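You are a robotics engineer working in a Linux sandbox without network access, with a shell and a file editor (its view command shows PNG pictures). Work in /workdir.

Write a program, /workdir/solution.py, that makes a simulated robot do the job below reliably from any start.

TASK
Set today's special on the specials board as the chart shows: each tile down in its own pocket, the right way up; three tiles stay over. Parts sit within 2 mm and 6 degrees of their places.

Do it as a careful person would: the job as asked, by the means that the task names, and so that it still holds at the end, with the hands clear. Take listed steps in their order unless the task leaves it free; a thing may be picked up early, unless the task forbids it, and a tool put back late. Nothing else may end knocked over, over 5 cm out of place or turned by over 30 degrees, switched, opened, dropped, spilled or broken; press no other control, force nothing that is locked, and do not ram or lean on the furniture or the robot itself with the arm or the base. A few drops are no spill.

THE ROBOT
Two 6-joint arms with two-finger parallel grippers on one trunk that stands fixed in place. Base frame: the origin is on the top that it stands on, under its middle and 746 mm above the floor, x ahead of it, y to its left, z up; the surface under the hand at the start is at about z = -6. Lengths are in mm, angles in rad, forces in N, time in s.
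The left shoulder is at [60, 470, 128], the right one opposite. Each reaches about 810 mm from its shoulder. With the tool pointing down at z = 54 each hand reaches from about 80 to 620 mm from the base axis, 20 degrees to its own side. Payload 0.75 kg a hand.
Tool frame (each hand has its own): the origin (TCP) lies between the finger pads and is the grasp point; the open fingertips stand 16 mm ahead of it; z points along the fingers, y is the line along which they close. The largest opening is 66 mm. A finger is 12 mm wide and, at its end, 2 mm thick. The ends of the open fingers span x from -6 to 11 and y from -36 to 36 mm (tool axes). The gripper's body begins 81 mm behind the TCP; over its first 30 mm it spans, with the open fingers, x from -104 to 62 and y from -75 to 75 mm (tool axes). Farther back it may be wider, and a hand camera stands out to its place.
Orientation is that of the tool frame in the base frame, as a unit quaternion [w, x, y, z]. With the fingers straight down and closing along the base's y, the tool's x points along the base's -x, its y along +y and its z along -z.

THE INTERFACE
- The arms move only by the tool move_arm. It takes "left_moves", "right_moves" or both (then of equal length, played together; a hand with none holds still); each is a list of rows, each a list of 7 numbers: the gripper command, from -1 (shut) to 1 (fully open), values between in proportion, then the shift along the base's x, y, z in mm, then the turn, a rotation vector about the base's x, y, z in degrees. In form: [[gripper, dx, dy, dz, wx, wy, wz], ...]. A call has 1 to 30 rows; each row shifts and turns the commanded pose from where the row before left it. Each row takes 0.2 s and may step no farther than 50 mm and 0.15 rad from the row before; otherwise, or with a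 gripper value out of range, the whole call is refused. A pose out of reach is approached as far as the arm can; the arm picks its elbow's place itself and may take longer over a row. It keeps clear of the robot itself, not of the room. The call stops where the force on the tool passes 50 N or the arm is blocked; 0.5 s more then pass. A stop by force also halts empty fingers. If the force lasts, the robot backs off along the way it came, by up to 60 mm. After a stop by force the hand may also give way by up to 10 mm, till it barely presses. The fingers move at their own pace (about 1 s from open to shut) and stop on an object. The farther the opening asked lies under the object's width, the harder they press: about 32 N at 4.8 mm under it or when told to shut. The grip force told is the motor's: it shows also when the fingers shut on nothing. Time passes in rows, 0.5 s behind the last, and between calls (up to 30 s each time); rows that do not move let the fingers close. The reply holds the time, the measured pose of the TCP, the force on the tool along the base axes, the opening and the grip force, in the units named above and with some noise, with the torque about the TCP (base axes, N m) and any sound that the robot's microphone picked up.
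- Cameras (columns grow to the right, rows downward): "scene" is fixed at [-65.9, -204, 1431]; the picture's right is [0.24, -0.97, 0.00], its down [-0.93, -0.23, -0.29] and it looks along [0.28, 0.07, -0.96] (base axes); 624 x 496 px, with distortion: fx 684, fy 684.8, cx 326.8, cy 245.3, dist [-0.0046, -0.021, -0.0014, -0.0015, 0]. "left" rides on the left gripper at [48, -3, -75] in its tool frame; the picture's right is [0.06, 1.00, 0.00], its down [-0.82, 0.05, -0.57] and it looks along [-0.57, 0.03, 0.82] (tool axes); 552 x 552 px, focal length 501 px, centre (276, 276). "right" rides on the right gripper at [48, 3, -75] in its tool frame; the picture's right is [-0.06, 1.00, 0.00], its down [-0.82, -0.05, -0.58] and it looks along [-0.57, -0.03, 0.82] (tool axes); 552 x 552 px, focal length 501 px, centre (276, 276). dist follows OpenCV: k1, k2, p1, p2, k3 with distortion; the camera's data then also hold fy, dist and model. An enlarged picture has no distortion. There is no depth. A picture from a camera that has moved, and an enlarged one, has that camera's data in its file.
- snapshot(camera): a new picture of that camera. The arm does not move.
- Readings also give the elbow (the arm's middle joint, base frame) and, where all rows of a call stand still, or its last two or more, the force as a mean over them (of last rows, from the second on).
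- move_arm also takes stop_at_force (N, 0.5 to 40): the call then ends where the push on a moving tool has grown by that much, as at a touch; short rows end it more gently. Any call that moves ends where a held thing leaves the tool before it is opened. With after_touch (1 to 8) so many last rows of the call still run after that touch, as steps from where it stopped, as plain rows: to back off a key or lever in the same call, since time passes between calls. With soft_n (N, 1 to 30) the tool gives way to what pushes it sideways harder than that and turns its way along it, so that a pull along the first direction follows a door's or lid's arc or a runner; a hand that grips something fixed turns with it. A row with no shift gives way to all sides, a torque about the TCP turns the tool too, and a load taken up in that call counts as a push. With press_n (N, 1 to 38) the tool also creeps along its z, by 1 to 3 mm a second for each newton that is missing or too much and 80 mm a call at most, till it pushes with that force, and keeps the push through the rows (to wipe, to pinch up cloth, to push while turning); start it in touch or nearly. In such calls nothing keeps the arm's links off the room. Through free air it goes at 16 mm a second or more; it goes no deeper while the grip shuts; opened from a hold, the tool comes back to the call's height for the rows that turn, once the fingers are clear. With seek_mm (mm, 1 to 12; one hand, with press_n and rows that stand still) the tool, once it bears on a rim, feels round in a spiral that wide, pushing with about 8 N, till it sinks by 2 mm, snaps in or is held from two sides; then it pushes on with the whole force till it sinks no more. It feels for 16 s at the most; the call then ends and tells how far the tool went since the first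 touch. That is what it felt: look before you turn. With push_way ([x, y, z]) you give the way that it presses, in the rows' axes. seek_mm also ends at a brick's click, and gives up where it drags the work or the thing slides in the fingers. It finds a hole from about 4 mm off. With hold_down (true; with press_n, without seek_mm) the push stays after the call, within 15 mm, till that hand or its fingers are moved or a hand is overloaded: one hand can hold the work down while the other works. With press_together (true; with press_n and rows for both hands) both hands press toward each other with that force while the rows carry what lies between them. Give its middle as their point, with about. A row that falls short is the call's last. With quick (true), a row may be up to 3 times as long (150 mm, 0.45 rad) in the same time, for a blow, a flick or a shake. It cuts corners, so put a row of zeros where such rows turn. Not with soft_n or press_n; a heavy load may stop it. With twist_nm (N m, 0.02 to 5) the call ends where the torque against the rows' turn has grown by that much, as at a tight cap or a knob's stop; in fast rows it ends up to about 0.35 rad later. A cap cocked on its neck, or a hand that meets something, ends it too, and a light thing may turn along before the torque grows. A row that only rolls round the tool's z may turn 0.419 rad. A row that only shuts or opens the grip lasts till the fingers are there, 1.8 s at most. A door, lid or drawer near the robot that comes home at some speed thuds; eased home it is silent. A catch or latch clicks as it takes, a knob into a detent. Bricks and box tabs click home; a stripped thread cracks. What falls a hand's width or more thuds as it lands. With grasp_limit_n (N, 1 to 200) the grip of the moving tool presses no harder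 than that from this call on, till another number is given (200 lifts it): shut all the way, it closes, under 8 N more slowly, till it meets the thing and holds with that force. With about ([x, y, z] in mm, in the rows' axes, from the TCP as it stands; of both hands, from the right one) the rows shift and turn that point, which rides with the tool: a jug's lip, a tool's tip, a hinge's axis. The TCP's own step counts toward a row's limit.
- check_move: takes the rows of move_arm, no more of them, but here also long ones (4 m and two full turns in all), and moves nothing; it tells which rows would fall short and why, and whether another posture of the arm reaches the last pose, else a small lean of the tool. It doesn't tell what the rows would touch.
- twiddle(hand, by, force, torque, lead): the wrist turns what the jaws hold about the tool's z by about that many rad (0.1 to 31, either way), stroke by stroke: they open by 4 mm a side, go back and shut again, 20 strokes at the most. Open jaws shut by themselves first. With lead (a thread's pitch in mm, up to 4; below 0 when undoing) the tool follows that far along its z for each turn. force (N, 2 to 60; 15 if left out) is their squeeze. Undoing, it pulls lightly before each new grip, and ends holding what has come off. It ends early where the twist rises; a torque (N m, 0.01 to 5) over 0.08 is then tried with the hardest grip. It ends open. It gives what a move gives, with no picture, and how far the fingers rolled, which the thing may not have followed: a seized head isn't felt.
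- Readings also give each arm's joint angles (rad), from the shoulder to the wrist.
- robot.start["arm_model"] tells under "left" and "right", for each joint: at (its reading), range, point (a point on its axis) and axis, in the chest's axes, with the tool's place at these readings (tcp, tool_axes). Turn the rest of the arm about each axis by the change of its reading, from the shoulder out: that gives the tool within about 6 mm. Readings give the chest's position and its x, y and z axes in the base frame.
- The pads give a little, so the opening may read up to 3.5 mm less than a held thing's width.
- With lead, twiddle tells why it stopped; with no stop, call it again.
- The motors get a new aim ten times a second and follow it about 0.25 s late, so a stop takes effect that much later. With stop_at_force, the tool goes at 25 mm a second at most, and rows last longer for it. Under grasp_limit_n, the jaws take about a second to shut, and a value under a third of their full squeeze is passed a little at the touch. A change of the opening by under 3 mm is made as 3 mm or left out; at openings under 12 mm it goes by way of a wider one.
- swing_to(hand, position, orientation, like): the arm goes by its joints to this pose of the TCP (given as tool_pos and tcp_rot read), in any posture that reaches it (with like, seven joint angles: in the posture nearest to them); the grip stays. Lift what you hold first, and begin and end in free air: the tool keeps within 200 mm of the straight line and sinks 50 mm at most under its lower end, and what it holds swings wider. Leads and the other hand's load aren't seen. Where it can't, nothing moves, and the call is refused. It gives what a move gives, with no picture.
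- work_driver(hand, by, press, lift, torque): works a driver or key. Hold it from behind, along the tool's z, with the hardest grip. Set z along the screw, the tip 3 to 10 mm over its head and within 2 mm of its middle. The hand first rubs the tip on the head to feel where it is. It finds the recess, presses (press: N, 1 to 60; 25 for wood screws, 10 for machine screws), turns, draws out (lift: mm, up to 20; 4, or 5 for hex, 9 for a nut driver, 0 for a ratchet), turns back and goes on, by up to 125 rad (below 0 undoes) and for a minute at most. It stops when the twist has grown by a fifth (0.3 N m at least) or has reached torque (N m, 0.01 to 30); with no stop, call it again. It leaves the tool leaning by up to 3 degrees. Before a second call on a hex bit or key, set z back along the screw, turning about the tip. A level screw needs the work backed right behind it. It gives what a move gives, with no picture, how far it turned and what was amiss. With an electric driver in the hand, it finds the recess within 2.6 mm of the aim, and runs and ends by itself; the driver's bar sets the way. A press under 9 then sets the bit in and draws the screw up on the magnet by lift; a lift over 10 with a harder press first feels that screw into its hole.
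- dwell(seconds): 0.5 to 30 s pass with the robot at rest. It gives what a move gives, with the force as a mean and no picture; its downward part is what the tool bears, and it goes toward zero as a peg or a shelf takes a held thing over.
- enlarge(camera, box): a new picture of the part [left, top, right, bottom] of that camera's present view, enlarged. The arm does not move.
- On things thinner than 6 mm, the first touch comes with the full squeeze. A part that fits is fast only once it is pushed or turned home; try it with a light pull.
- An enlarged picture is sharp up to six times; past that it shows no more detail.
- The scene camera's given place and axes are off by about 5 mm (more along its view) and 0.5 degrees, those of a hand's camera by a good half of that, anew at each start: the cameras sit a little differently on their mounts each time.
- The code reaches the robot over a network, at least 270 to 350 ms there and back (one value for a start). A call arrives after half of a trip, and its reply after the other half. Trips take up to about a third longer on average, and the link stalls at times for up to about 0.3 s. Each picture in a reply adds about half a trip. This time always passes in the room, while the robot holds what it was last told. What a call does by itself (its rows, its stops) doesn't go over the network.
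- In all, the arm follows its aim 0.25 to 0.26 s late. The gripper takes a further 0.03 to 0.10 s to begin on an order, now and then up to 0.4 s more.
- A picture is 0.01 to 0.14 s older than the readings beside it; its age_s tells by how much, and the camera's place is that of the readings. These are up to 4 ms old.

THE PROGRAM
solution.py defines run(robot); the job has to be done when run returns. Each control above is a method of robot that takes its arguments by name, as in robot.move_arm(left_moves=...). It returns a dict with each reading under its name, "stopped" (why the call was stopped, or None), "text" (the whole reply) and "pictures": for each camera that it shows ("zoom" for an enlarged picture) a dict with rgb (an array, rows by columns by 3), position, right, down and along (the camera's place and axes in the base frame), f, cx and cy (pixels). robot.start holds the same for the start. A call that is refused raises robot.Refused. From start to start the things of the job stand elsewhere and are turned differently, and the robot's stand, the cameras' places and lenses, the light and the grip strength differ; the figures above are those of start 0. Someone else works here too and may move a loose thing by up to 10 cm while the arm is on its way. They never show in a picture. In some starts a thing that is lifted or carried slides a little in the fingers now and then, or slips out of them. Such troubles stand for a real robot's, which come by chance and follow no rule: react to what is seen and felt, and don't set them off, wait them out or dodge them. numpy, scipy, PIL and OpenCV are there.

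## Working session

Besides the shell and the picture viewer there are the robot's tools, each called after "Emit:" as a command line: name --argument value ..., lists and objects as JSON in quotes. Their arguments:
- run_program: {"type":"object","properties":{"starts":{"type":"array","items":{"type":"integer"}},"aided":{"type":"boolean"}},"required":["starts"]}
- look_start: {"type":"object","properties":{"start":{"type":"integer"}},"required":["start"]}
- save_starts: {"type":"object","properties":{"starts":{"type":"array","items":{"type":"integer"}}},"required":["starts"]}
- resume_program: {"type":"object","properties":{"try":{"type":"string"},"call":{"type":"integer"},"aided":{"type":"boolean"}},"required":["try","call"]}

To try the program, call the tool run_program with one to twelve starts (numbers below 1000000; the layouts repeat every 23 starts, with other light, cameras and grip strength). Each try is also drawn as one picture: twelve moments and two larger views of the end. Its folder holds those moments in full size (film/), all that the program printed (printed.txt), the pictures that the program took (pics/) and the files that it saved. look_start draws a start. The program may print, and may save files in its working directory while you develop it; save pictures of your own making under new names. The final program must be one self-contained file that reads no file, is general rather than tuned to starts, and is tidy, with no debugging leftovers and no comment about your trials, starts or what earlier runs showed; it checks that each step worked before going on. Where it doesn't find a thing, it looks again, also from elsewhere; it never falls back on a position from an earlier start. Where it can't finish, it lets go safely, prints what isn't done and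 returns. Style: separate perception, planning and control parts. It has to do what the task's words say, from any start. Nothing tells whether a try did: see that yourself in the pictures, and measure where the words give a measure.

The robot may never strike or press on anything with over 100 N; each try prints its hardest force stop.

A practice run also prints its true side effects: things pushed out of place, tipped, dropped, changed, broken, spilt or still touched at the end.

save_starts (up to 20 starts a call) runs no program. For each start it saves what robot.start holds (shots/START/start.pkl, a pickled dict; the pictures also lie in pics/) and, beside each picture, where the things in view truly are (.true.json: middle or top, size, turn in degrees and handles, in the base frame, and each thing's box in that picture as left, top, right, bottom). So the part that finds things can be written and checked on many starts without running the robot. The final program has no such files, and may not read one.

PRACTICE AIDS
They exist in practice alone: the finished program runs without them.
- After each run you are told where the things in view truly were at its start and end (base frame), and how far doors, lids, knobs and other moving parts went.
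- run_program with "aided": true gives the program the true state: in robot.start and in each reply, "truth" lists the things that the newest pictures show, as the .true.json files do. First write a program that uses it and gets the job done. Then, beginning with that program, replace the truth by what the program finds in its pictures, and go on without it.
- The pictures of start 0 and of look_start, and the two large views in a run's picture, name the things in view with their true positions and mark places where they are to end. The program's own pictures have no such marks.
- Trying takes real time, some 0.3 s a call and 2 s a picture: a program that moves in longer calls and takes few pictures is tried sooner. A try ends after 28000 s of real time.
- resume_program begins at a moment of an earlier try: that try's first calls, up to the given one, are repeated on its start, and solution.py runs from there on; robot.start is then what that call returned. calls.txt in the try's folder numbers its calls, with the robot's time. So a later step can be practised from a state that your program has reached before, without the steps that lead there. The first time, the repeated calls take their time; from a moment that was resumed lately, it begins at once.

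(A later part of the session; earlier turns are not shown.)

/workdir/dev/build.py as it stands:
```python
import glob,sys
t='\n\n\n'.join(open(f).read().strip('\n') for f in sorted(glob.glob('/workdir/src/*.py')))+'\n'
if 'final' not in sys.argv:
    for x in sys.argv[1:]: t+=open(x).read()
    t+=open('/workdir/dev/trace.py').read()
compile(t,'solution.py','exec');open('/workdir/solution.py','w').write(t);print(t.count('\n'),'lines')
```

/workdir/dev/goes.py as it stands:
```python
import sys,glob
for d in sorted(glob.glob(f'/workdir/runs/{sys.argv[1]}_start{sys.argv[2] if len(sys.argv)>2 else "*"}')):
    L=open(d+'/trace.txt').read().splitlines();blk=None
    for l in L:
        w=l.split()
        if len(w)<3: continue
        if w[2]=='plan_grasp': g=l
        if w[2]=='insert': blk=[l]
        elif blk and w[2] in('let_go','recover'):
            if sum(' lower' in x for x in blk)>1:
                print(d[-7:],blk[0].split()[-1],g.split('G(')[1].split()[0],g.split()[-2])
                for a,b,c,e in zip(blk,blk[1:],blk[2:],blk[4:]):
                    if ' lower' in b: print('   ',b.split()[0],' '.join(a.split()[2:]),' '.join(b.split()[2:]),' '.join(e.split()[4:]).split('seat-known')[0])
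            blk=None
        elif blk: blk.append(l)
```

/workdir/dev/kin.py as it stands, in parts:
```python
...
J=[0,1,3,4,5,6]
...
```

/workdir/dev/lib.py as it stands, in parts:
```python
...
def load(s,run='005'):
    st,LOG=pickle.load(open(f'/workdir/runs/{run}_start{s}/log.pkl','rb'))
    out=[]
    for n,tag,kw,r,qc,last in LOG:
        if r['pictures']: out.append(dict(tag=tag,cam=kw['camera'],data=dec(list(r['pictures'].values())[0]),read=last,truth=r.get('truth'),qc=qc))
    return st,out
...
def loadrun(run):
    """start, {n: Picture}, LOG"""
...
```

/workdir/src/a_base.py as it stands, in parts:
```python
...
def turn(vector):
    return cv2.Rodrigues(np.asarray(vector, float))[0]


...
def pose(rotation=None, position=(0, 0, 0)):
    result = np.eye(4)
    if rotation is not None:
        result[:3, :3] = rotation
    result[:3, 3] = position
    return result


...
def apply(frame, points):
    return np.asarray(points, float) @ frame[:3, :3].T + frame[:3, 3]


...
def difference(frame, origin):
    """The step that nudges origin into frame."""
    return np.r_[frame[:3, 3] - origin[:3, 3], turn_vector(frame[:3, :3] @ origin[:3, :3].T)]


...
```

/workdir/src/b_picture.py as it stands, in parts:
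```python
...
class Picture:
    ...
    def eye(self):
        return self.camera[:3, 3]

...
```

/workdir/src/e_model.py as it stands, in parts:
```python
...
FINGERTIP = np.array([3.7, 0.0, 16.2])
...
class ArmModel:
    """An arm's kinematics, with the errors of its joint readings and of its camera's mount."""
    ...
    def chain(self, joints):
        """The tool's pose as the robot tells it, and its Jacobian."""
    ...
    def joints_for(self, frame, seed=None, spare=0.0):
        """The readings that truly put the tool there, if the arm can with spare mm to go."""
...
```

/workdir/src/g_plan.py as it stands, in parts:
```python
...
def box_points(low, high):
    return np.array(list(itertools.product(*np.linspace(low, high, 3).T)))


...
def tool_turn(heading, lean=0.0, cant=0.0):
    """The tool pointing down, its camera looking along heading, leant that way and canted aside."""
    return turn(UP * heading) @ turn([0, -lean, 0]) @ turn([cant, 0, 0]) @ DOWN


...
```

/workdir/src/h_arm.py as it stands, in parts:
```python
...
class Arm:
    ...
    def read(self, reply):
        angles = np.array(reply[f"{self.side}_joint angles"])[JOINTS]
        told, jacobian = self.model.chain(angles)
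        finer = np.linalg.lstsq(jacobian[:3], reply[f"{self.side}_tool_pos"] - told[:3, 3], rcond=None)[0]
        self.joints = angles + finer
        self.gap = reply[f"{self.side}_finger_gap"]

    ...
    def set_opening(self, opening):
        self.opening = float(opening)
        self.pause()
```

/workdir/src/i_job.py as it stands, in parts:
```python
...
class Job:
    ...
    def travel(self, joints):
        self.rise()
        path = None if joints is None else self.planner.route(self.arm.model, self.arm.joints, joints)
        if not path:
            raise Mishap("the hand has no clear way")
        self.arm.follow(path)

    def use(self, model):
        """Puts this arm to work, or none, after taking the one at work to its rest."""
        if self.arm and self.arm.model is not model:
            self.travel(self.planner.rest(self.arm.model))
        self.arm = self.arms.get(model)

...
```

Emit:
run_program --starts '[2302,2308,2309,2310,2315,2318]' --aided true

```text
start 2302: the program ran to its end; ended at 828 s after 575 calls; force stops 0; side effects: none; picture: runs/014_start2302/film.png
truly, at the start (base frame, mm): specials board middle [380.0, -33.0, 7.0], turned -86.0 degrees; letter tile middle [230.0, 360.0, 15.0], turned 111.0 degrees; letter tile middle [424.0, 337.0, 15.0], turned -100.0 degrees; letter tile middle [321.0, -282.0, 15.0], turned 1.0 degrees; letter tile middle [491.0, -342.0, 15.0], turned -27.0 degrees; letter tile middle [341.0, 204.0, 15.0], turned -83.0 degrees; letter tile middle [170.0, 303.0, 15.0], turned -53.0 degrees; letter tile middle [333.0, -360.0, 15.0], turned 99.0 degrees; letter tile middle [599.0, -350.0, 13.0], turned -53.0 degrees; letter tile middle [279.0, 193.0, 15.0], turned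 88.0 degrees; price tile middle [363.0, -536.0, 5.0], turned 90.0 degrees; price tile middle [520.0, -229.0, 15.0], turned 146.0 degrees; price tile middle [464.0, 416.0, 10.0], turned -164.0 degrees; price tile middle [316.0, 292.0, 15.0], turned -155.0 degrees; spare letter tile middle [414.0, -260.0, 15.0], turned -81.0 degrees; tile board middle [317.0, 289.0, 2.0], turned -74.0 degrees
truly, at the end (base frame, mm): specials board middle [380.0, -33.0, 7.0], turned -86.0 degrees; letter tile middle [415.0, 70.0, 20.0], turned -86.0 degrees; letter tile middle [367.0, -134.0, 20.0], turned -86.0 degrees; letter tile middle [420.0, -10.0, 20.0], turned -86.0 degrees; letter tile middle [423.0, -50.0, 20.0], turned -86.0 degrees; letter tile middle [418.0, 30.0, 20.0], turned -86.0 degrees; letter tile middle [355.0, 26.0, 20.0], turned -86.0 degrees; letter tile middle [352.0, 66.0, 20.0], turned -85.0 degrees; letter tile middle [429.0, -130.0, 20.0], turned -86.0 degrees; letter tile middle [362.0, -54.0, 20.0], turned -86.0 degrees; letter tile middle [364.0, -94.0, 20.0], turned -86.0 degrees; letter tile middle [427.0, -89.0, 20.0], turned -86.0 degrees; price tile middle [293.0, 21.0, 20.0], turned -86.0 degrees; price tile middle [297.0, -19.0, 20.0], turned -86.0 degrees; price tile middle [299.0, -58.0, 20.0], turned -85.0 degrees; price tile middle [302.0, -98.0, 20.0], turned -86.0 degrees
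The board is set as the chart shows.

start 2308: the program ran to its end; ended at 1009 s after 745 calls; force stops 0; side effects: none; picture: runs/014_start2308/film.png
truly, at the start (base frame, mm): specials board middle [405.0, -70.0, 9.0], turned -97.0 degrees; letter tile middle [223.0, 365.0, 13.0], turned 171.0 degrees; letter tile middle [469.0, 224.0, 17.0], turned -103.0 degrees; letter tile middle [261.0, -303.0, 17.0], turned -12.0 degrees; letter tile middle [450.0, -424.0, 17.0], turned -136.0 degrees; letter tile middle [312.0, 176.0, 17.0], turned 167.0 degrees; letter tile middle [468.0, 167.0, 17.0], turned 118.0 degrees; letter tile middle [202.0, 268.0, 13.0], turned -21.0 degrees; letter tile middle [159.0, -375.0, 7.0], turned 26.0 degrees; letter tile middle [426.0, -557.0, 13.0], turned -178.0 degrees; letter tile middle [239.0, 57.0, 7.0], turned 61.0 degrees; letter tile middle [349.0, -392.0, 17.0], turned -95.0 degrees; price tile middle [246.0, -434.0, 17.0], turned 106.0 degrees; price tile middle [426.0, -355.0, 17.0], turned -5.0 degrees; price tile middle [451.0, 302.0, 17.0], turned 114.0 degrees; price tile middle [377.0, 247.0, 17.0], turned 179.0 degrees
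truly, at the end (base frame, mm): specials board middle [405.0, -70.0, 9.0], turned -97.0 degrees; letter tile middle [371.0, -166.0, 22.0], turned -98.0 degrees; letter tile middle [448.0, -56.0, 22.0], turned -97.0 degrees; letter tile middle [444.0, -95.0, 22.0], turned -98.0 degrees; letter tile middle [454.0, -17.0, 22.0], turned -98.0 degrees; letter tile middle [393.0, -8.0, 22.0], turned -97.0 degrees; letter tile middle [202.0, 268.0, 13.0], turned -21.0 degrees; letter tile middle [383.0, -87.0, 22.0], turned -97.0 degrees; letter tile middle [376.0, -127.0, 22.0], turned -97.0 degrees; letter tile middle [439.0, -135.0, 22.0], turned -97.0 degrees; price tile middle [332.0, 1.0, 22.0], turned -97.0 degrees; price tile middle [327.0, -39.0, 22.0], turned -97.0 degrees; price tile middle [321.0, -79.0, 22.0], turned -98.0 degrees; price tile middle [315.0, -118.0, 22.0], turned -97.0 degrees; spare letter tile middle [356.0, -304.0, 17.0], turned -94.0 degrees; tile board middle [349.0, -392.0, 4.0], turned -95.0 degrees
Stopped: the hand is held off its goal.
Not done: row 1 pocket 1, row 1 pocket 6, row 2 pocket 1

start 2309: the program ran to its end; ended at 940 s after 743 calls; force stops 0; side effects: none; picture: runs/014_start2309/film.png
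truly, at the start (base frame, mm): specials board middle [395.0, -17.0, 9.0], turned -88.0 degrees; letter tile middle [527.0, 375.0, 7.0], turned 146.0 degrees; letter tile middle [240.0, -291.0, 17.0], turned -1.0 degrees; letter tile middle [422.0, -369.0, 17.0], turned -131.0 degrees; letter tile middle [380.0, 230.0, 17.0], turned 101.0 degrees; letter tile middle [403.0, 297.0, 17.0], turned -110.0 degrees; letter tile middle [253.0, 320.0, 17.0], turned -27.0 degrees; letter tile middle [172.0, -384.0, 13.0], turned 72.0 degrees; letter tile middle [484.0, -457.0, 17.0], turned -85.0 degrees; letter tile middle [264.0, 236.0, 17.0], turned 2.0 degrees; letter tile middle [344.0, -360.0, 17.0], turned -84.0 degrees; price tile middle [211.0, -511.0, 17.0], turned -155.0 degrees; price tile middle [408.0, -290.0, 17.0], turned -108.0 degrees; price tile middle [516.0, 448.0, 12.0], turned -33.0 degrees; price tile middle [332.0, 332.0, 17.0], turned -173.0 degrees; spare letter tile middle [334.0, -272.0, 17.0], turned -83.0 degrees
truly, at the end (base frame, mm): specials board middle [395.0, -17.0, 9.0], turned -88.0 degrees; letter tile middle [433.0, 85.0, 22.0], turned -88.0 degrees; letter tile middle [436.0, 44.0, 22.0], turned -88.0 degrees; letter tile middle [436.0, 5.0, 22.0], turned -88.0 degrees; letter tile middle [437.0, -35.0, 22.0], turned -88.0 degrees; letter tile middle [379.0, -117.0, 22.0], turned -88.0 degrees; letter tile middle [373.0, 42.0, 22.0], turned -88.0 degrees; letter tile middle [371.0, 82.0, 22.0], turned -88.0 degrees; letter tile middle [484.0, -457.0, 17.0], turned -85.0 degrees; letter tile middle [377.0, -78.0, 22.0], turned -88.0 degrees; letter tile middle [440.0, -75.0, 22.0], turned -88.0 degrees; price tile middle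 [211.0, -511.0, 17.0], turned -155.0 degrees; price tile middle [313.0, -1.0, 22.0], turned -88.0 degrees; price tile middle [314.0, -40.0, 22.0], turned -88.0 degrees; price tile middle [315.0, -80.0, 22.0], turned -88.0 degrees; spare letter tile middle [334.0, -272.0, 17.0], turned -83.0 degrees
Stopped: the hand is held off its goal.
Not done: row 1 pocket 6, row 2 pocket 4, row 3 pocket 2

start 2310: the program ran to its end; ended at 1118 s after 842 calls; force stops 0; side effects: none; picture: runs/014_start2310/film.png
truly, at the start (base frame, mm): specials board middle [392.0, -12.0, 9.0], turned -83.0 degrees; letter tile middle [156.0, 374.0, 7.0], turned 165.0 degrees; letter tile middle [445.0, 287.0, 17.0], turned -90.0 degrees; letter tile middle [284.0, -267.0, 17.0], turned -5.0 degrees; letter tile middle [571.0, -370.0, 7.0], turned 103.0 degrees; letter tile middle [395.0, 215.0, 17.0], turned 165.0 degrees; letter tile middle [450.0, 206.0, 17.0], turned 3.0 degrees; letter tile middle [162.0, 252.0, 7.0], turned 54.0 degrees; letter tile middle [276.0, -333.0, 17.0], turned 133.0 degrees; letter tile middle [511.0, -401.0, 17.0], turned -10.0 degrees; letter tile middle [300.0, 178.0, 17.0], turned 6.0 degrees; letter tile middle [384.0, -343.0, 17.0], turned -88.0 degrees; price tile middle [366.0, -514.0, 7.0], turned -19.0 degrees; price tile middle [484.0, -285.0, 17.0], turned 35.0 degrees; price tile middle [409.0, 346.0, 17.0], turned 129.0 degrees; spare letter tile middle [379.0, -254.0, 17.0], turned -86.0 degrees
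truly, at the end (base frame, mm): specials board middle [392.0, -12.0, 9.0], turned -83.0 degrees; letter tile middle [156.0, 374.0, 7.0], turned 165.0 degrees; letter tile middle [426.0, 53.0, 22.0], turned -84.0 degrees; letter tile middle [431.0, 13.0, 22.0], turned -83.0 degrees; letter tile middle [436.0, -26.0, 22.0], turned -83.0 degrees; letter tile middle [384.0, -114.0, 22.0], turned -83.0 degrees; letter tile middle [365.0, 46.0, 22.0], turned -83.0 degrees; letter tile middle [360.0, 85.0, 22.0], turned -83.0 degrees; letter tile middle [446.0, -106.0, 22.0], turned -83.0 degrees; letter tile middle [375.0, -34.0, 22.0], turned -83.0 degrees; letter tile middle [380.0, -73.0, 22.0], turned -83.0 degrees; letter tile middle [441.0, -66.0, 22.0], turned -83.0 degrees; price tile middle [304.0, 38.0, 22.0], turned -83.0 degrees; price tile middle [308.0, -2.0, 22.0], turned -83.0 degrees; price tile middle [313.0, -41.0, 22.0], turned -83.0 degrees; price tile middle [317.0, -81.0, 22.0], turned -83.0 degrees
Stopped: the hand is held off its goal.
Not done: row 1 pocket 1

start 2315: the program ran to its end; ended at 1298 s after 948 calls; force stops 0; side effects: none; picture: runs/014_start2315/film.png
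truly, at the start (base frame, mm): specials board middle [388.0, 44.0, 3.0], turned -81.0 degrees; letter tile middle [201.0, 496.0, 11.0], turned 28.0 degrees; letter tile middle [463.0, 376.0, 11.0], turned -84.0 degrees; letter tile middle [327.0, -224.0, 11.0], turned -6.0 degrees; letter tile middle [574.0, -233.0, 11.0], turned -157.0 degrees; letter tile middle [368.0, 298.0, 11.0], turned 154.0 degrees; letter tile middle [456.0, 318.0, 11.0], turned 52.0 degrees; letter tile middle [189.0, 394.0, 11.0], turned -165.0 degrees; letter tile middle [287.0, -290.0, 11.0], turned -147.0 degrees; letter tile middle [516.0, -319.0, 11.0], turned 61.0 degrees; letter tile middle [210.0, 298.0, 11.0], turned 101.0 degrees; letter tile middle [424.0, -303.0, 11.0], turned -89.0 degrees; price tile middle [326.0, -438.0, 11.0], turned 132.0 degrees; price tile middle [517.0, -171.0, 11.0], turned -88.0 degrees; price tile middle [440.0, 496.0, 11.0], turned 168.0 degrees; price tile middle [331.0, 380.0, 11.0], turned -173.0 degrees
truly, at the end (base frame, mm): specials board middle [388.0, 44.0, 3.0], turned -81.0 degrees; letter tile middle [414.0, 148.0, 16.0], turned -81.0 degrees; letter tile middle [440.0, -9.0, 16.0], turned -81.0 degrees; letter tile middle [427.0, 70.0, 16.0], turned -81.0 degrees; letter tile middle [433.0, 31.0, 16.0], turned -81.0 degrees; letter tile middle [421.0, 109.0, 16.0], turned -81.0 degrees; letter tile middle [445.0, -49.0, 16.0], turned -81.0 degrees; letter tile middle [189.0, 394.0, 11.0], turned -165.0 degrees; letter tile middle [360.0, 99.0, 16.0], turned -81.0 degrees; letter tile middle [371.0, 21.0, 16.0], turned -81.0 degrees; letter tile middle [378.0, -18.0, 16.0], turned -82.0 degrees; letter tile middle [384.0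, -58.0, 16.0], turned -81.0 degrees; price tile middle [298.0, 91.0, 16.0], turned -82.0 degrees; price tile middle [304.0, 50.0, 16.0], turned -81.0 degrees; price tile middle [310.0, 12.0, 16.0], turned -81.0 degrees; price tile middle [316.0, -29.0, 16.0], turned -81.0 degrees
Stopped: the hand is held off its goal.
Not done: row 2 pocket 1

start 2318: the program ran to its end; ended at 1146 s after 888 calls; force stops 0; side effects: none; picture: runs/014_start2318/film.png
truly, at the start (base frame, mm): specials board middle [385.0, 40.0, 8.0], turned -101.0 degrees; letter tile middle [438.0, 521.0, 6.0], turned -164.0 degrees; letter tile middle [633.0, 392.0, 6.0], turned -75.0 degrees; letter tile middle [235.0, -218.0, 16.0], turned -8.0 degrees; letter tile middle [411.0, -323.0, 16.0], turned -105.0 degrees; letter tile middle [438.0, 245.0, 16.0], turned 122.0 degrees; letter tile middle [591.0, 301.0, 16.0], turned -142.0 degrees; letter tile middle [362.0, 415.0, 16.0], turned 39.0 degrees; letter tile middle [207.0, -281.0, 16.0], turned -73.0 degrees; letter tile middle [402.0, -436.0, 16.0], turned -21.0 degrees; letter tile middle [363.0, 261.0, 16.0], turned 71.0 degrees; letter tile middle [329.0, -299.0, 16.0], turned -91.0 degrees; price tile middle [209.0, -452.0, 11.0], turned -88.0 degrees; price tile middle [400.0, -232.0, 16.0], turned 35.0 degrees; price tile middle [516.0, 522.0, 6.0], turned -49.0 degrees; price tile middle [438.0, 354.0, 16.0], turned -178.0 degrees
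truly, at the end (base frame, mm): specials board middle [385.0, 40.0, 8.0], turned -101.0 degrees; letter tile middle [444.0, 130.0, 21.0], turned -100.0 degrees; letter tile middle [437.0, 91.0, 21.0], turned -101.0 degrees; letter tile middle [431.0, 51.0, 21.0], turned -101.0 degrees; letter tile middle [423.0, 12.0, 21.0], turned -101.0 degrees; letter tile middle [415.0, -28.0, 21.0], turned -100.0 degrees; letter tile middle [376.0, 102.0, 21.0], turned -101.0 degrees; letter tile middle [384.0, 141.0, 21.0], turned -101.0 degrees; letter tile middle [407.0, -67.0, 21.0], turned -101.0 degrees; letter tile middle [361.0, 24.0, 21.0], turned -101.0 degrees; letter tile middle [354.0, -15.0, 21.0], turned -101.0 degrees; letter tile middle [347.0, -55.0, 21.0], turned -101.0 degrees; price tile middle [209.0, -452.0, 11.0], turned -88.0 degrees; price tile middle [308.0, 74.0, 21.0], turned -101.0 degrees; price tile middle [301.0, 35.0, 21.0], turned -101.0 degrees; price tile middle [294.0, -5.0, 21.0], turned -101.0 degrees
Stopped: the hand is held off its goal.
Not done: row 3 pocket 2
```

```bash
cd /workdir; python dev/stats.py 014
```

```text
014_start2302 575  827.0  END real 827 cpu 39 | goes {1: 15} asides 4 checks 15 / 15 refind 0 searches 1
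     slides [(114, [0.0, 0.0, 4.8, 0.0, -0.6, 0.1]), (372, [-2.0, 0.3, 2.7, 0.4, -0.2, 0.5])]
014_start2308 745 1008.8  END real 955 cpu 45 | goes {1: 11, 0: 1, 2: 1} asides 3 checks 12 / 12 refind 0 searches 3
     1 x MISHAP a pose is out of reach ['270']
     20 x MISHAP the hand is held off its goal ['497', '510', '523', '536', '549', '562']
014_start2309 743  939.7  END real 883 cpu 41 | goes {1: 12} asides 3 checks 12 / 12 refind 0 searches 1
     21 x MISHAP the hand is held off its goal ['354', '368', '503', '517', '531', '544']
     slides [(110, [-1.2, -0.4, -0.2, -1.2, 10.2, -0.3])]
014_start2310 842 1117.9  END real 1061 cpu 45 | goes {1: 14} asides 3 checks 14 / 14 refind 0 searches 1
     21 x MISHAP the hand is held off its goal ['204', '217', '587', '601', '615', '629']
     slides [(93, [-1.6, -0.4, 0.7, -0.9, 3.7, -0.6]), (120, [-1.4, -0.1, 1.7, -1.6, 0.3, -1.5])]
014_start2315 948 1297.5  END real 1197 cpu 54 | goes {1: 12, 2: 2} asides 5 checks 14 / 14 refind 0 searches 1
     1 x MISHAP the fingers don't get down beside a tile ['496']
     20 x MISHAP the hand is held off its goal ['513', '572', '586', '637', '685', '699']
     slides [(95, [-1.4, 0.1, 1.0, 0.2, 2.6, -0.3])]
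014_start2318 888 1145.7  END real 1083 cpu 47 | goes {1: 15} asides 6 checks 14 / 14 refind 0 searches 1
     21 x MISHAP the hand is held off its goal ['87', '100', '159', '660', '673', '686']
     slides [(145, [-0.2, -1.0, 1.6, -4.5, -6.1, -2.5]), (151, [0.3, 1.0, -1.7, 4.4, 5.9, 2.4])]
```

```bash
cd /workdir && for x in "2308 497" "2309 354" "2310 204" "2315 496" "2315 513" "2318 87"; do set -- $x; echo "== $1"; grep -B12 -m1 -E "^ *$2 .*MISHAP" runs/014_start$1/trace.txt | grep -E "plan_grasp|settle|lower|sight_tile" | tail -4 | cut -c1-130; done; cat > /tmp/t.py <<'E'
import pickle
for s,n in((2308,497),(2310,204),(2318,87)):
    st,LOG=pickle.load(open(f'/workdir/runs/014_start{s}/log.pkl','rb'))
    for e in LOG[n-10:n:4]:
        r=e['reply'];sd=list(e['kw'])[0][:-6]
        if e['name']=='move_arm': print(e['n'],r[sd+'_tool_pos'],r[sd+'_contact_force'],r[sd+'_joint angles'],[k for k in r if not k.startswith(('left','right','chest'))])
E
python /tmp/t.py
```

```text
== 2308
 485  712.1    plan_grasp -> G(right [ 162.4 -374.7   30.3] h25.7 t8.0 w42.0)
 487  715.5    sight_tile -> <N! [ 157.3 -376.4   15.6] h26.0 t1.9>
 487  715.5    plan_grasp -> G(right [ 162.4 -373.8   22. ] h25.9 t6.3 w42.0)
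== 2309
 339  475.8    plan_grasp -> G(right [ 211.3 -507.4   29.8] h24.2 t0.0 w42.0)
 342  481.6    sight_tile -> None
 344  484.0    sight_tile -> <$! [ 211.8 -508.9   25.9] h-155.7 t2.0>
 344  484.0    plan_grasp -> G(right [ 212.9 -508.2   33.2] h24.4 t9.4 w42.0)
== 2310
 192  287.2    plan_grasp -> G(left [163.2 370.3  28.6] h-15.0 t8.0 w42.0)
 194  292.0    sight_tile -> <R! [157.4 372.7  14.8] h164.9 t1.8>
 194  292.0    plan_grasp -> G(left [156.3 369.6  23.1] h75.3 t24.7 w34.0)
== 2315
 484  721.0    settle [1] [-1.1  0.4 -2.6 -0.   0.6  0.3]
 485  721.0    sight_tile -> <R! [200.  495.4  19.5] h28.2 t1.1>
 494  731.3    settle [9] [-0.3 -0.3  3.8  0.1  1.7  0.4]
 496  733.4    lower [2] [-0.5 -0.3 14.8  0.1  1.7  0.4]
== 2315
 500  737.9    sight_tile -> <R! [200.  495.   19.6] h28.4 t1.3>
 500  737.9    plan_grasp -> G(left [203.2 496.6  25.8] h28.4 t1.3 w42.0)
 503  742.3    settle [2] [ 0.6  0.8  1.1  0.5 -0.6 -0.3]
 504  742.3    sight_tile -> <R! [199.9 495.3  19.2] h28.1 t1.2>
== 2318
  74  130.4    plan_grasp -> G(right [ 212.5 -458.1   30. ] h90.4 t24.1 w42.0)
  76  135.8    sight_tile -> <$! [ 214.6 -452.4   20.3] h-87.6 t23.6>
  76  135.8    plan_grasp -> G(right [ 214.9 -458.3   24.5] h-87.6 t23.6 w42.0)
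488 [143.2, -381.8, 102.2] [2.0, 0.7, 2.0] [0.742, -0.66, 0.0, 2.576, 0.045, 1.349, 0.272] ['stopped', 'text', 'clock', 'truth', 'pictures']
492 [143.1, -382.0, 100.9] [1.6, 2.2, 1.6] [0.744, -0.66, 0.0, 2.58, 0.044, 1.344, 0.276] ['stopped', 'text', 'clock', 'truth', 'pictures']
496 [143.1, -382.0, 100.9] [3.0, 1.2, 3.1] [0.744, -0.66, 0.0, 2.58, 0.044, 1.344, 0.276] ['stopped', 'text', 'clock', 'truth', 'pictures']
195 [157.4, 370.4, 86.4] [-1.2, 3.9, -4.9] [0.806, -0.525, 0.0, 2.557, -0.007, 1.262, 0.641] ['stopped', 'text', 'clock', 'truth', 'pictures']
199 [160.5, 366.2, 85.6] [5.2, -2.1, 2.3] [0.881, -0.52, 0.0, 2.557, -0.059, 1.239, 0.983] ['stopped', 'text', 'clock', 'truth', 'pictures']
203 [160.5, 366.2, 85.6] [3.8, -1.5, 1.6] [0.881, -0.52, 0.0, 2.557, -0.059, 1.239, 0.983] ['stopped', 'text', 'clock', 'truth', 'pictures']
78 [209.6, -480.0, 71.1] [4.2, -4.5, 0.3] [-0.529, -0.403, 0.0, 2.594, 0.363, 1.227, -0.005] ['stopped', 'text', 'clock', 'truth', 'pictures']
82 [209.6, -480.0, 71.1] [4.0, -5.2, -0.2] [-0.529, -0.403, 0.0, 2.594, 0.363, 1.227, -0.005] ['stopped', 'text', 'clock', 'truth', 'pictures']
86 [209.5, -480.0, 71.1] [3.0, -3.7, 0.1] [-0.529, -0.403, 0.0, 2.594, 0.363, 1.227, -0.005] ['stopped', 'text', 'clock', 'truth', 'pictures']
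```

```bash
cd /workdir && cat > dev/exp_self.py <<'E'

def run(robot):
    job=Job(robot);arm=[a for a in job.arms.values() if a.side=='right'][0];m=arm.model
    for model in job.arms: job.use(model)
    job.travel(m.joints_for(pose(tool_turn(0.3),[60+300*np.cos(.3),-470+300*np.sin(.3),120])))
    rng=np.random.default_rng(0);out=[]
    while len(out)<1100:
        r=rng.uniform(110,215);b=rng.uniform(-.4,.9)
        f=pose(tool_turn(b+rng.uniform(-2.7,2.7),rng.uniform(-.6,.6),rng.uniform(-.45,.45)),[60+r*np.cos(b),-470+r*np.sin(b),rng.uniform(15,110)])
        j=m.joints_for(f)
        if j is None: continue
        path=[arm.joints+(j-arm.joints)*k for k in (0,.34,.67,1)]
        fr=[m.chain(q)[0] for q in path]
        rows=[[0.6,*d[:3].tolist(),*np.degrees(d[3:]).tolist()] for d in (difference(b_,a_) for a_,b_ in zip(fr,fr[1:]))]
        out.append((f,j,robot.check_move(right_moves=rows)['text']))
    import pickle;pickle.dump(out,open('self.pkl','wb'))
E
python dev/build.py dev/exp_self.py
```

```text
1723 lines
```

Emit:
run_program --starts '[9]' --aided true

```text
start 9: the program ran to its end; ended at 418 s after 1102 calls; force stops 0; side effects: none; picture: runs/015_start9/film.png
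truly, at the start (base frame, mm): specials board middle [395.0, -17.0, 9.0], turned -88.0 degrees; letter tile middle [257.0, 464.0, 17.0], turned -134.0 degrees; letter tile middle [521.0, 380.0, 7.0], turned 146.0 degrees; letter tile middle [240.0, -291.0, 17.0], turned -1.0 degrees; letter tile middle [422.0, -369.0, 17.0], turned -131.0 degrees; letter tile middle [380.0, 230.0, 17.0], turned 101.0 degrees; letter tile middle [403.0, 297.0, 17.0], turned -110.0 degrees; letter tile middle [253.0, 320.0, 17.0], turned -27.0 degrees; letter tile middle [172.0, -384.0, 13.0], turned 73.0 degrees; letter tile middle [484.0, -457.0, 17.0], turned -85.0 degrees; letter tile middle [264.0, 236.0, 17.0], turned 2.0 degrees; letter tile middle [344.0, -360.0, 17.0], turned -84.0 degrees; price tile middle [211.0, -511.0, 17.0], turned -155.0 degrees; price tile middle [408.0, -290.0, 17.0], turned -108.0 degrees; price tile middle [515.0, 448.0, 12.0], turned -35.0 degrees; price tile middle [332.0, 332.0, 17.0], turned -173.0 degrees
truly, at the end (base frame, mm): specials board middle [395.0, -17.0, 9.0], turned -88.0 degrees; letter tile middle [257.0, 464.0, 17.0], turned -134.0 degrees; letter tile middle [521.0, 380.0, 7.0], turned 146.0 degrees; letter tile middle [240.0, -291.0, 17.0], turned -1.0 degrees; letter tile middle [422.0, -369.0, 17.0], turned -131.0 degrees; letter tile middle [380.0, 230.0, 17.0], turned 101.0 degrees; letter tile middle [403.0, 297.0, 17.0], turned -110.0 degrees; letter tile middle [253.0, 320.0, 17.0], turned -27.0 degrees; letter tile middle [172.0, -384.0, 13.0], turned 73.0 degrees; letter tile middle [484.0, -457.0, 17.0], turned -85.0 degrees; letter tile middle [264.0, 236.0, 17.0], turned 2.0 degrees; letter tile middle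 [344.0, -360.0, 17.0], turned -84.0 degrees; price tile middle [211.0, -511.0, 17.0], turned -155.0 degrees; price tile middle [408.0, -290.0, 17.0], turned -108.0 degrees; price tile middle [515.0, 448.0, 12.0], turned -35.0 degrees; price tile middle [332.0, 332.0, 17.0], turned -173.0 degrees
```

```bash
cd /workdir && cat > /tmp/t.py <<'E'
import pickle,re
from collections import Counter
O=pickle.load(open('/workdir/runs/015_start9/self.pkl','rb'))
C=Counter(re.sub(r'-?\d+\.?\d*','#',t) for f,j,t in O)
for k,n in C.most_common(6):print(n,k[:420])
print(len(C));print([t for f,j,t in O if len(t)>150][0])
E
python /tmp/t.py
```

```text
644 every row is in reach
254 right hand would fall short: row # (row #: the arm would meet the robot's body; short by # mm and # rad; no clear posture reaches the last pose from here)
191 right hand would fall short: row # (row #: the arm would meet the robot's body; short by # mm and # rad; no clear posture reaches the last pose from here; it does with the tool turned by [#, #, #] rad about the base axes)
11 right hand would fall short: row #, # (row #: the arm would meet the robot's body; short by # mm and # rad; no clear posture reaches the last pose from here)
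4
right hand would fall short: row 3 (row 3: the arm would meet the robot's body; short by 22.0 mm and 0.105 rad; no clear posture reaches the last pose from here; it does with the tool turned by [-0.401, 0.297, 0.122] rad about the base axes)
```

```bash
cd /workdir && cat > dev/t_self.py <<'E'
exec(open('/workdir/dev/lib.py').read())
import re
from scipy.optimize import minimize
st,P,LOG=loadrun('012_start9');m=ArmModel(st,'right')
O=pickle.load(open('/workdir/runs/015_start9/self.pkl','rb'))
ok=np.array([t.startswith('every') for f,j,t in O]);J=np.array([j for f,j,t in O]);F=np.array([f for f,j,t in O])
def elbow(j):
    fr=np.eye(4)
    for p,a,an in zip(m.points[:2],m.axes[:2],(j-m.at)[:2]):
        R=turn(a*an);fr=fr@pose(R,p-R@p)
    return apply(fr,m.points[2])
E=np.array([elbow(j) for j in J]);S=m.shoulder
def seg(Pn,a,b):
    d=b-a;t=np.clip(((Pn-a)*d).sum(-1)/(d*d).sum(-1),0,1);return np.linalg.norm(Pn-a-t[...,None]*d,axis=-1)
def W(pts): return np.einsum('nij,kj->nki',F[:,:3,:3],np.array(pts,float))+F[:,None,:3,3]
if __name__=='__main__':
  for lo in np.arange(1.9,3.1,.1):
    k=(J[:,2]>=lo)&(J[:,2]<lo+.1);print(round(lo,1),k.sum(),ok[k].sum(),end=' | ')
  print()
  def feats(x):
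    body=W(box_points([-x[0],-x[1],-130],[x[2],x[1],-x[3]]));block=W(box_points([-x[4],-28,-150],[-40,28,-85]));cam=W(box_points([-40,-30,-x[6]],[x[5],30,-70]))
    H=np.concatenate([body,block,cam],1)
    return np.minimum(seg(H,S,E[:,None]).min(1)-x[7],seg(H,S*[1,1,0],S+[0,0,x[9]]).min(1)-x[8])
  def loss(x,x0,w): return np.logaddexp(0,-feats(x)*(2*ok-1)/2).sum()+(w*(x-x0)**2).sum()
  x0=np.array([40,78,40,60,115,66,230,40,55,-10.])
  for w in ([10]*7+[0]*3,[.005]*10):
    r=minimize(loss,x0,args=(x0,np.array(w)),method='Powell');d=feats(r.x)
    print(r.x.round(),round(r.fun),'wrong',((d>0)!=ok).sum(),'worst false ok',np.sort(d[~ok])[-6:],'false bad',np.sort(d[ok])[:6])
E
python dev/t_self.py
```

```text
1.9 0 0 | 2.0 0 0 | 2.1 10 10 | 2.2 42 42 | 2.3 89 89 | 2.4 176 165 | 2.5 227 157 | 2.6 188 100 | 2.7 175 58 | 2.8 132 22 | 2.9 50 1 | 3.0 11 0 | 3.1 0 0 | 
[ 40.  78.  40.  59. 115.  66. 230.  69.  96. -64.] 867 wrong 148 worst false ok [22.75 23.52 25.04 28.13 30.51 33.16] false bad [-36.41 -31.22 -29.75 -28.02 -28.   -26.65]
[ 15.  58.  23.  20.  67.  45. 230.  40. 116. -90.] 337 wrong 73 worst false ok [14.64 16.21 16.34 16.7  20.91 26.14] false bad [-15.02 -11.94 -10.46  -9.98  -7.97  -7.21]
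```

```bash
cd /workdir && cat > /tmp/t.py <<'E'
__name__='x';exec(open('/workdir/dev/t_self.py').read())
# which hand points' radial distance explain the refusals?
G=np.array(list(itertools.product(range(-120,81,20),range(-80,81,20),(16,-20,-60,-80,-100,-130,-160,-200))),float)
H=W(G);R=np.hypot(*(H[...,:2]-S[:2]).transpose(2,0,1));U=seg(H,S,E[:,None])
feat={'rad':R,'upper':U,'sh':np.linalg.norm(H-S,axis=2),'z70':np.linalg.norm(H-[60,-470,70],axis=2),'z0':np.linalg.norm(H-[60,-470,0],axis=2),'x':H[...,0],'z':H[...,2],'cone':R+.6*H[...,2]}
left=~ok
for it in range(9):
    best=max(((((X[left]<X[ok].min(0)).sum(0)).max(),k,((X[left]<X[ok].min(0)).sum(0)).argmax()) for k,X in feat.items()))
    n,k,i=best;th=feat[k][ok,i].min();left&=~(feat[k][:,i]<th);print(n,k,G[i],round(th),left.sum())
E
python /tmp/t.py
```

```text
208 z0 [-20.   0. -80.] 187 248
53 z70 [  0.  40. -60.] 125 195
51 z0 [  0. -40. -20.] 139 144
16 z0 [ 40. -60.  16.] 95 128
13 z0 [ 0. 40. 16.] 117 115
12 z70 [  0. -80. -60.] 99 103
10 z0 [  0.   0. -80.] 180 93
7 z70 [ 40.  80. -20.] 71 86
6 z70 [  0.   0. -20.] 123 80
```

```bash
cd /workdir && cat > /tmp/t.py <<'E'
__name__='x';exec(open('/workdir/dev/t_self.py').read())
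T=F[:,:3,3]-S*[1,1,0];r=np.hypot(*T[:,:2].T);b=np.arctan2(T[:,1],T[:,0])
for lo in np.arange(-.4,.9,.2): k=(b>=lo)&(b<lo+.2);print(round(lo,1),ok[k].mean().round(2),end=' | ')
print()
out=-(F[:,:2,2]*T[:,:2]).sum(1)/r   # outward lean of the wrist
print('rows: outward lean, cols r 110..; z<55')
for z0,z1 in((15,55),(55,110)):
  for lo in(-.6,-.3,-.1,.1,.3):
    print(lo,[f"{ok[k].sum()}/{k.sum()}" for r0 in range(110,215,15) for k in [(out>=lo)&(out<(lo+.2 if -.5<lo<.25 else lo+.3+(lo>0)))&(r>=r0)&(r<r0+15)&(T[:,2]>=z0)&(T[:,2]<z1)]])
def cyl(H,R,h): return np.hypot(np.maximum(np.hypot(*(H[...,:2]-S[:2]).transpose(2,0,1))-R,0),np.maximum(H[...,2]-h,0))
def feats(x):
    fing=W([[0,s*x[0],z] for s in(-1,1) for z in(12,-20,-50)]);body=W([[x[1],s*x[2],x[3]] for s in(-1,-.5,0,.5,1)]);cam=W([[x[4],0,x[5]]]);blk=W([[x[6],0,x[7]]])
    D=[]
    for H,rad in((fing,x[8]),(body,x[9]),(cam,x[10]),(blk,x[11])):
        D+=[seg(H,S*[1,1,0]+[0,0,x[12]],S*[1,1,0]+[0,0,x[13]]).min(1)-rad-x[14],seg(H,S,E[:,None]).min(1)-rad-x[15]]
    return np.array(D)
x0=np.array([35,0,50,-85,45,-90,-85,-110,10,35,25,30,-20,20,100,40.])
def loss(x,s): return np.logaddexp(0,-feats(x).min(0)*(2*ok-1)/s).sum()+(.002*(x-x0)**2).sum()
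x=x0
for s in(8,4,2): x=minimize(loss,x,args=(s,),method='BFGS').x
d=feats(x);a=d.argmin(0);d=d.min(0);print(x.round(),'wrong',((d>0)!=ok).sum(),np.sort(d[~ok])[-6:],np.sort(d[ok])[:6],np.bincount(a[~ok]))
E
python /tmp/t.py
```

```text
-0.4 0.56 | -0.2 0.61 | 0.0 0.61 | 0.2 0.66 | 0.4 0.49 | 0.6 0.57 | 0.8 0.59 | 
rows: outward lean, cols r 110..; z<55
-0.6 ['0/10', '0/11', '0/8', '0/11', '1/15', '1/7', '11/16']
-0.3 ['0/24', '0/10', '0/14', '1/10', '2/7', '11/12', '15/16']
-0.1 ['0/24', '0/10', '1/14', '5/17', '16/17', '18/18', '20/20']
0.1 ['0/11', '0/10', '1/15', '10/15', '14/14', '13/13', '17/17']
0.3 ['2/20', '3/11', '11/16', '12/12', '8/8', '14/14', '12/12']
-0.6 ['3/20', '3/11', '7/19', '6/15', '14/16', '11/11', '19/19']
-0.3 ['1/24', '4/23', '8/18', '12/15', '9/9', '20/20', '16/16']
-0.1 ['6/24', '2/13', '10/24', '17/19', '25/25', '22/22', '18/18']
0.1 ['3/11', '7/20', '9/20', '20/20', '22/22', '15/15', '22/22']
0.3 ['5/13', '6/10', '13/15', '22/22', '14/14', '14/14', '19/19']
[  37.    0.   38.  -59.   53. -110.  -83. -112.    8.   44.   25.   26.  -20.   20.  115.   27.] wrong 65 [ 6.03  8.1   8.57  8.94 12.44 13.1 ] [-16.59 -16.05 -10.59 -10.46 -10.09  -9.96] [137   0 294   0  15   2   7   1]
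```

```bash
cd /workdir && cat > dev/exp_self.py <<'E'

def run(robot):
    job=Job(robot);arm=[a for a in job.arms.values() if a.side=='right'][0];m=arm.model
    for model in job.arms: job.use(model)
    job.travel(m.joints_for(pose(tool_turn(0.3),[60+300*np.cos(.3),-470+300*np.sin(.3),120])))
    out={}
    def okay(r,b,R,z):
        j=m.joints_for(pose(R,np.array([60+r*np.cos(b),-470+r*np.sin(b),z])-R@FINGERTIP))
        if j is None: return False
        fr=[m.chain(arm.joints+(j-arm.joints)*k)[0] for k in (0,.34,.67,1)]
        rows=[[2*arm.opening/66-1,*d[:3].tolist(),*np.degrees(d[3:]).tolist()] for d in (difference(b_,a_) for a_,b_ in zip(fr,fr[1:]))]
        rep=robot.check_move(right_moves=rows);out[rep['text'][:5]]={k:v for k,v in rep.items() if k!='truth'}
        return rep['text'].startswith('every')
    for op,b,z in((66,.4,0),(44,.4,0),(44,0,0),(44,.8,0),(44,-.4,0),(44,.4,15),(44,.4,40)):
        arm.set_opening(op)
        for roll in(0,.4,.8,1.57,2.35,2.7):
            for lean in(0,.28,.56,.8):
                R=tool_turn(b+roll,-lean*(1 if roll<1.6 else -1));lo,hi=90,218
                for _ in range(6):
                    r=(lo+hi)/2
                    if okay(r,b,R,z):hi=r
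                    else:lo=r
                out[op,b,z,roll,lean]=hi
    import pickle;pickle.dump(out,open('self.pkl','wb'))
E
python dev/build.py dev/exp_self.py
```

```text
1731 lines
```

Emit:
run_program --starts '[9]' --aided true

```text
start 9: the program ran to its end; ended at 386 s after 994 calls; force stops 0; side effects: none; picture: runs/016_start9/film.png
truly, at the start (base frame, mm): specials board middle [395.0, -17.0, 9.0], turned -88.0 degrees; letter tile middle [257.0, 464.0, 17.0], turned -134.0 degrees; letter tile middle [521.0, 380.0, 7.0], turned 146.0 degrees; letter tile middle [240.0, -291.0, 17.0], turned -1.0 degrees; letter tile middle [422.0, -369.0, 17.0], turned -131.0 degrees; letter tile middle [380.0, 230.0, 17.0], turned 101.0 degrees; letter tile middle [403.0, 297.0, 17.0], turned -110.0 degrees; letter tile middle [253.0, 320.0, 17.0], turned -27.0 degrees; letter tile middle [172.0, -384.0, 13.0], turned 73.0 degrees; letter tile middle [484.0, -457.0, 17.0], turned -85.0 degrees; letter tile middle [264.0, 236.0, 17.0], turned 2.0 degrees; letter tile middle [344.0, -360.0, 17.0], turned -84.0 degrees; price tile middle [211.0, -511.0, 17.0], turned -155.0 degrees; price tile middle [408.0, -290.0, 17.0], turned -108.0 degrees; price tile middle [515.0, 448.0, 12.0], turned -35.0 degrees; price tile middle [332.0, 332.0, 17.0], turned -173.0 degrees
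truly, at the end (base frame, mm): specials board middle [395.0, -17.0, 9.0], turned -88.0 degrees; letter tile middle [257.0, 464.0, 17.0], turned -134.0 degrees; letter tile middle [521.0, 380.0, 7.0], turned 146.0 degrees; letter tile middle [240.0, -291.0, 17.0], turned -1.0 degrees; letter tile middle [422.0, -369.0, 17.0], turned -131.0 degrees; letter tile middle [380.0, 230.0, 17.0], turned 101.0 degrees; letter tile middle [403.0, 297.0, 17.0], turned -110.0 degrees; letter tile middle [253.0, 320.0, 17.0], turned -27.0 degrees; letter tile middle [172.0, -384.0, 13.0], turned 73.0 degrees; letter tile middle [264.0, 236.0, 17.0], turned 2.0 degrees; letter tile middle [344.0, -360.0, 17.0], turned -84.0 degrees; price tile middle [211.0, -511.0, 17.0], turned -155.0 degrees; price tile middle [408.0, -290.0, 17.0], turned -108.0 degrees; price tile middle [515.0, 448.0, 12.0], turned -35.0 degrees; price tile middle [332.0, 332.0, 17.0], turned -173.0 degrees; tile board middle [344.0, -360.0, 3.0], turned -83.0 degrees
```

```bash
cd /workdir && cat > /tmp/t.py <<'E'
import pickle,re
O=pickle.load(open('/workdir/runs/016_start9/self.pkl','rb'))
print(O['every'],list(O['right']))
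for op,b,z in((66,.4,0),(44,.4,0),(44,0,0),(44,.8,0),(44,-.4,0),(44,.4,15),(44,.4,40)):
    print(op,b,z,' | '.join(f'{roll}: '+' '.join(str(int(O[op,b,z,roll,l])) for l in(0,.28,.56,.8)) for roll in(0,.4,.8,1.57,2.35,2.7)))
E
python /tmp/t.py
```

```text
{'stopped': None, 'text': 'every row is in reach', 'every row is in reach': '', 'pictures': {}} ['stopped', 'text', 'right hand would fall short', 'pictures']
66 0.4 0 0: 134 114 104 94 | 0.4: 154 132 118 106 | 0.8: 174 154 138 128 | 1.57: 174 180 180 170 | 2.35: 172 150 132 124 | 2.7: 152 132 116 146
44 0.4 0 0: 138 118 108 98 | 0.4: 152 132 118 108 | 0.8: 166 150 132 124 | 1.57: 164 178 178 170 | 2.35: 166 146 130 120 | 2.7: 152 130 116 146
44 0 0 0: 134 116 104 96 | 0.4: 150 130 116 108 | 0.8: 160 148 132 122 | 1.57: 158 178 178 174 | 2.35: 162 150 136 128 | 2.7: 158 138 122 146
44 0.8 0 0: 138 120 108 98 | 0.4: 146 124 110 100 | 0.8: 162 142 126 116 | 1.57: 164 164 166 156 | 2.35: 170 154 138 130 | 2.7: 160 140 126 146
44 -0.4 0 0: 138 120 108 98 | 0.4: 148 126 112 102 | 0.8: 166 146 128 118 | 1.57: 168 172 170 166 | 2.35: 172 156 138 130 | 2.7: 160 140 126 146
44 0.4 15 0: 138 118 114 110 | 0.4: 152 132 124 118 | 0.8: 166 148 134 130 | 1.57: 160 162 162 160 | 2.35: 164 146 130 126 | 2.7: 150 128 120 132
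44 0.4 40 0: 126 120 120 118 | 0.4: 140 130 128 126 | 0.8: 152 142 134 134 | 1.57: 154 154 156 156 | 2.35: 152 140 132 130 | 2.7: 140 126 124 122
```

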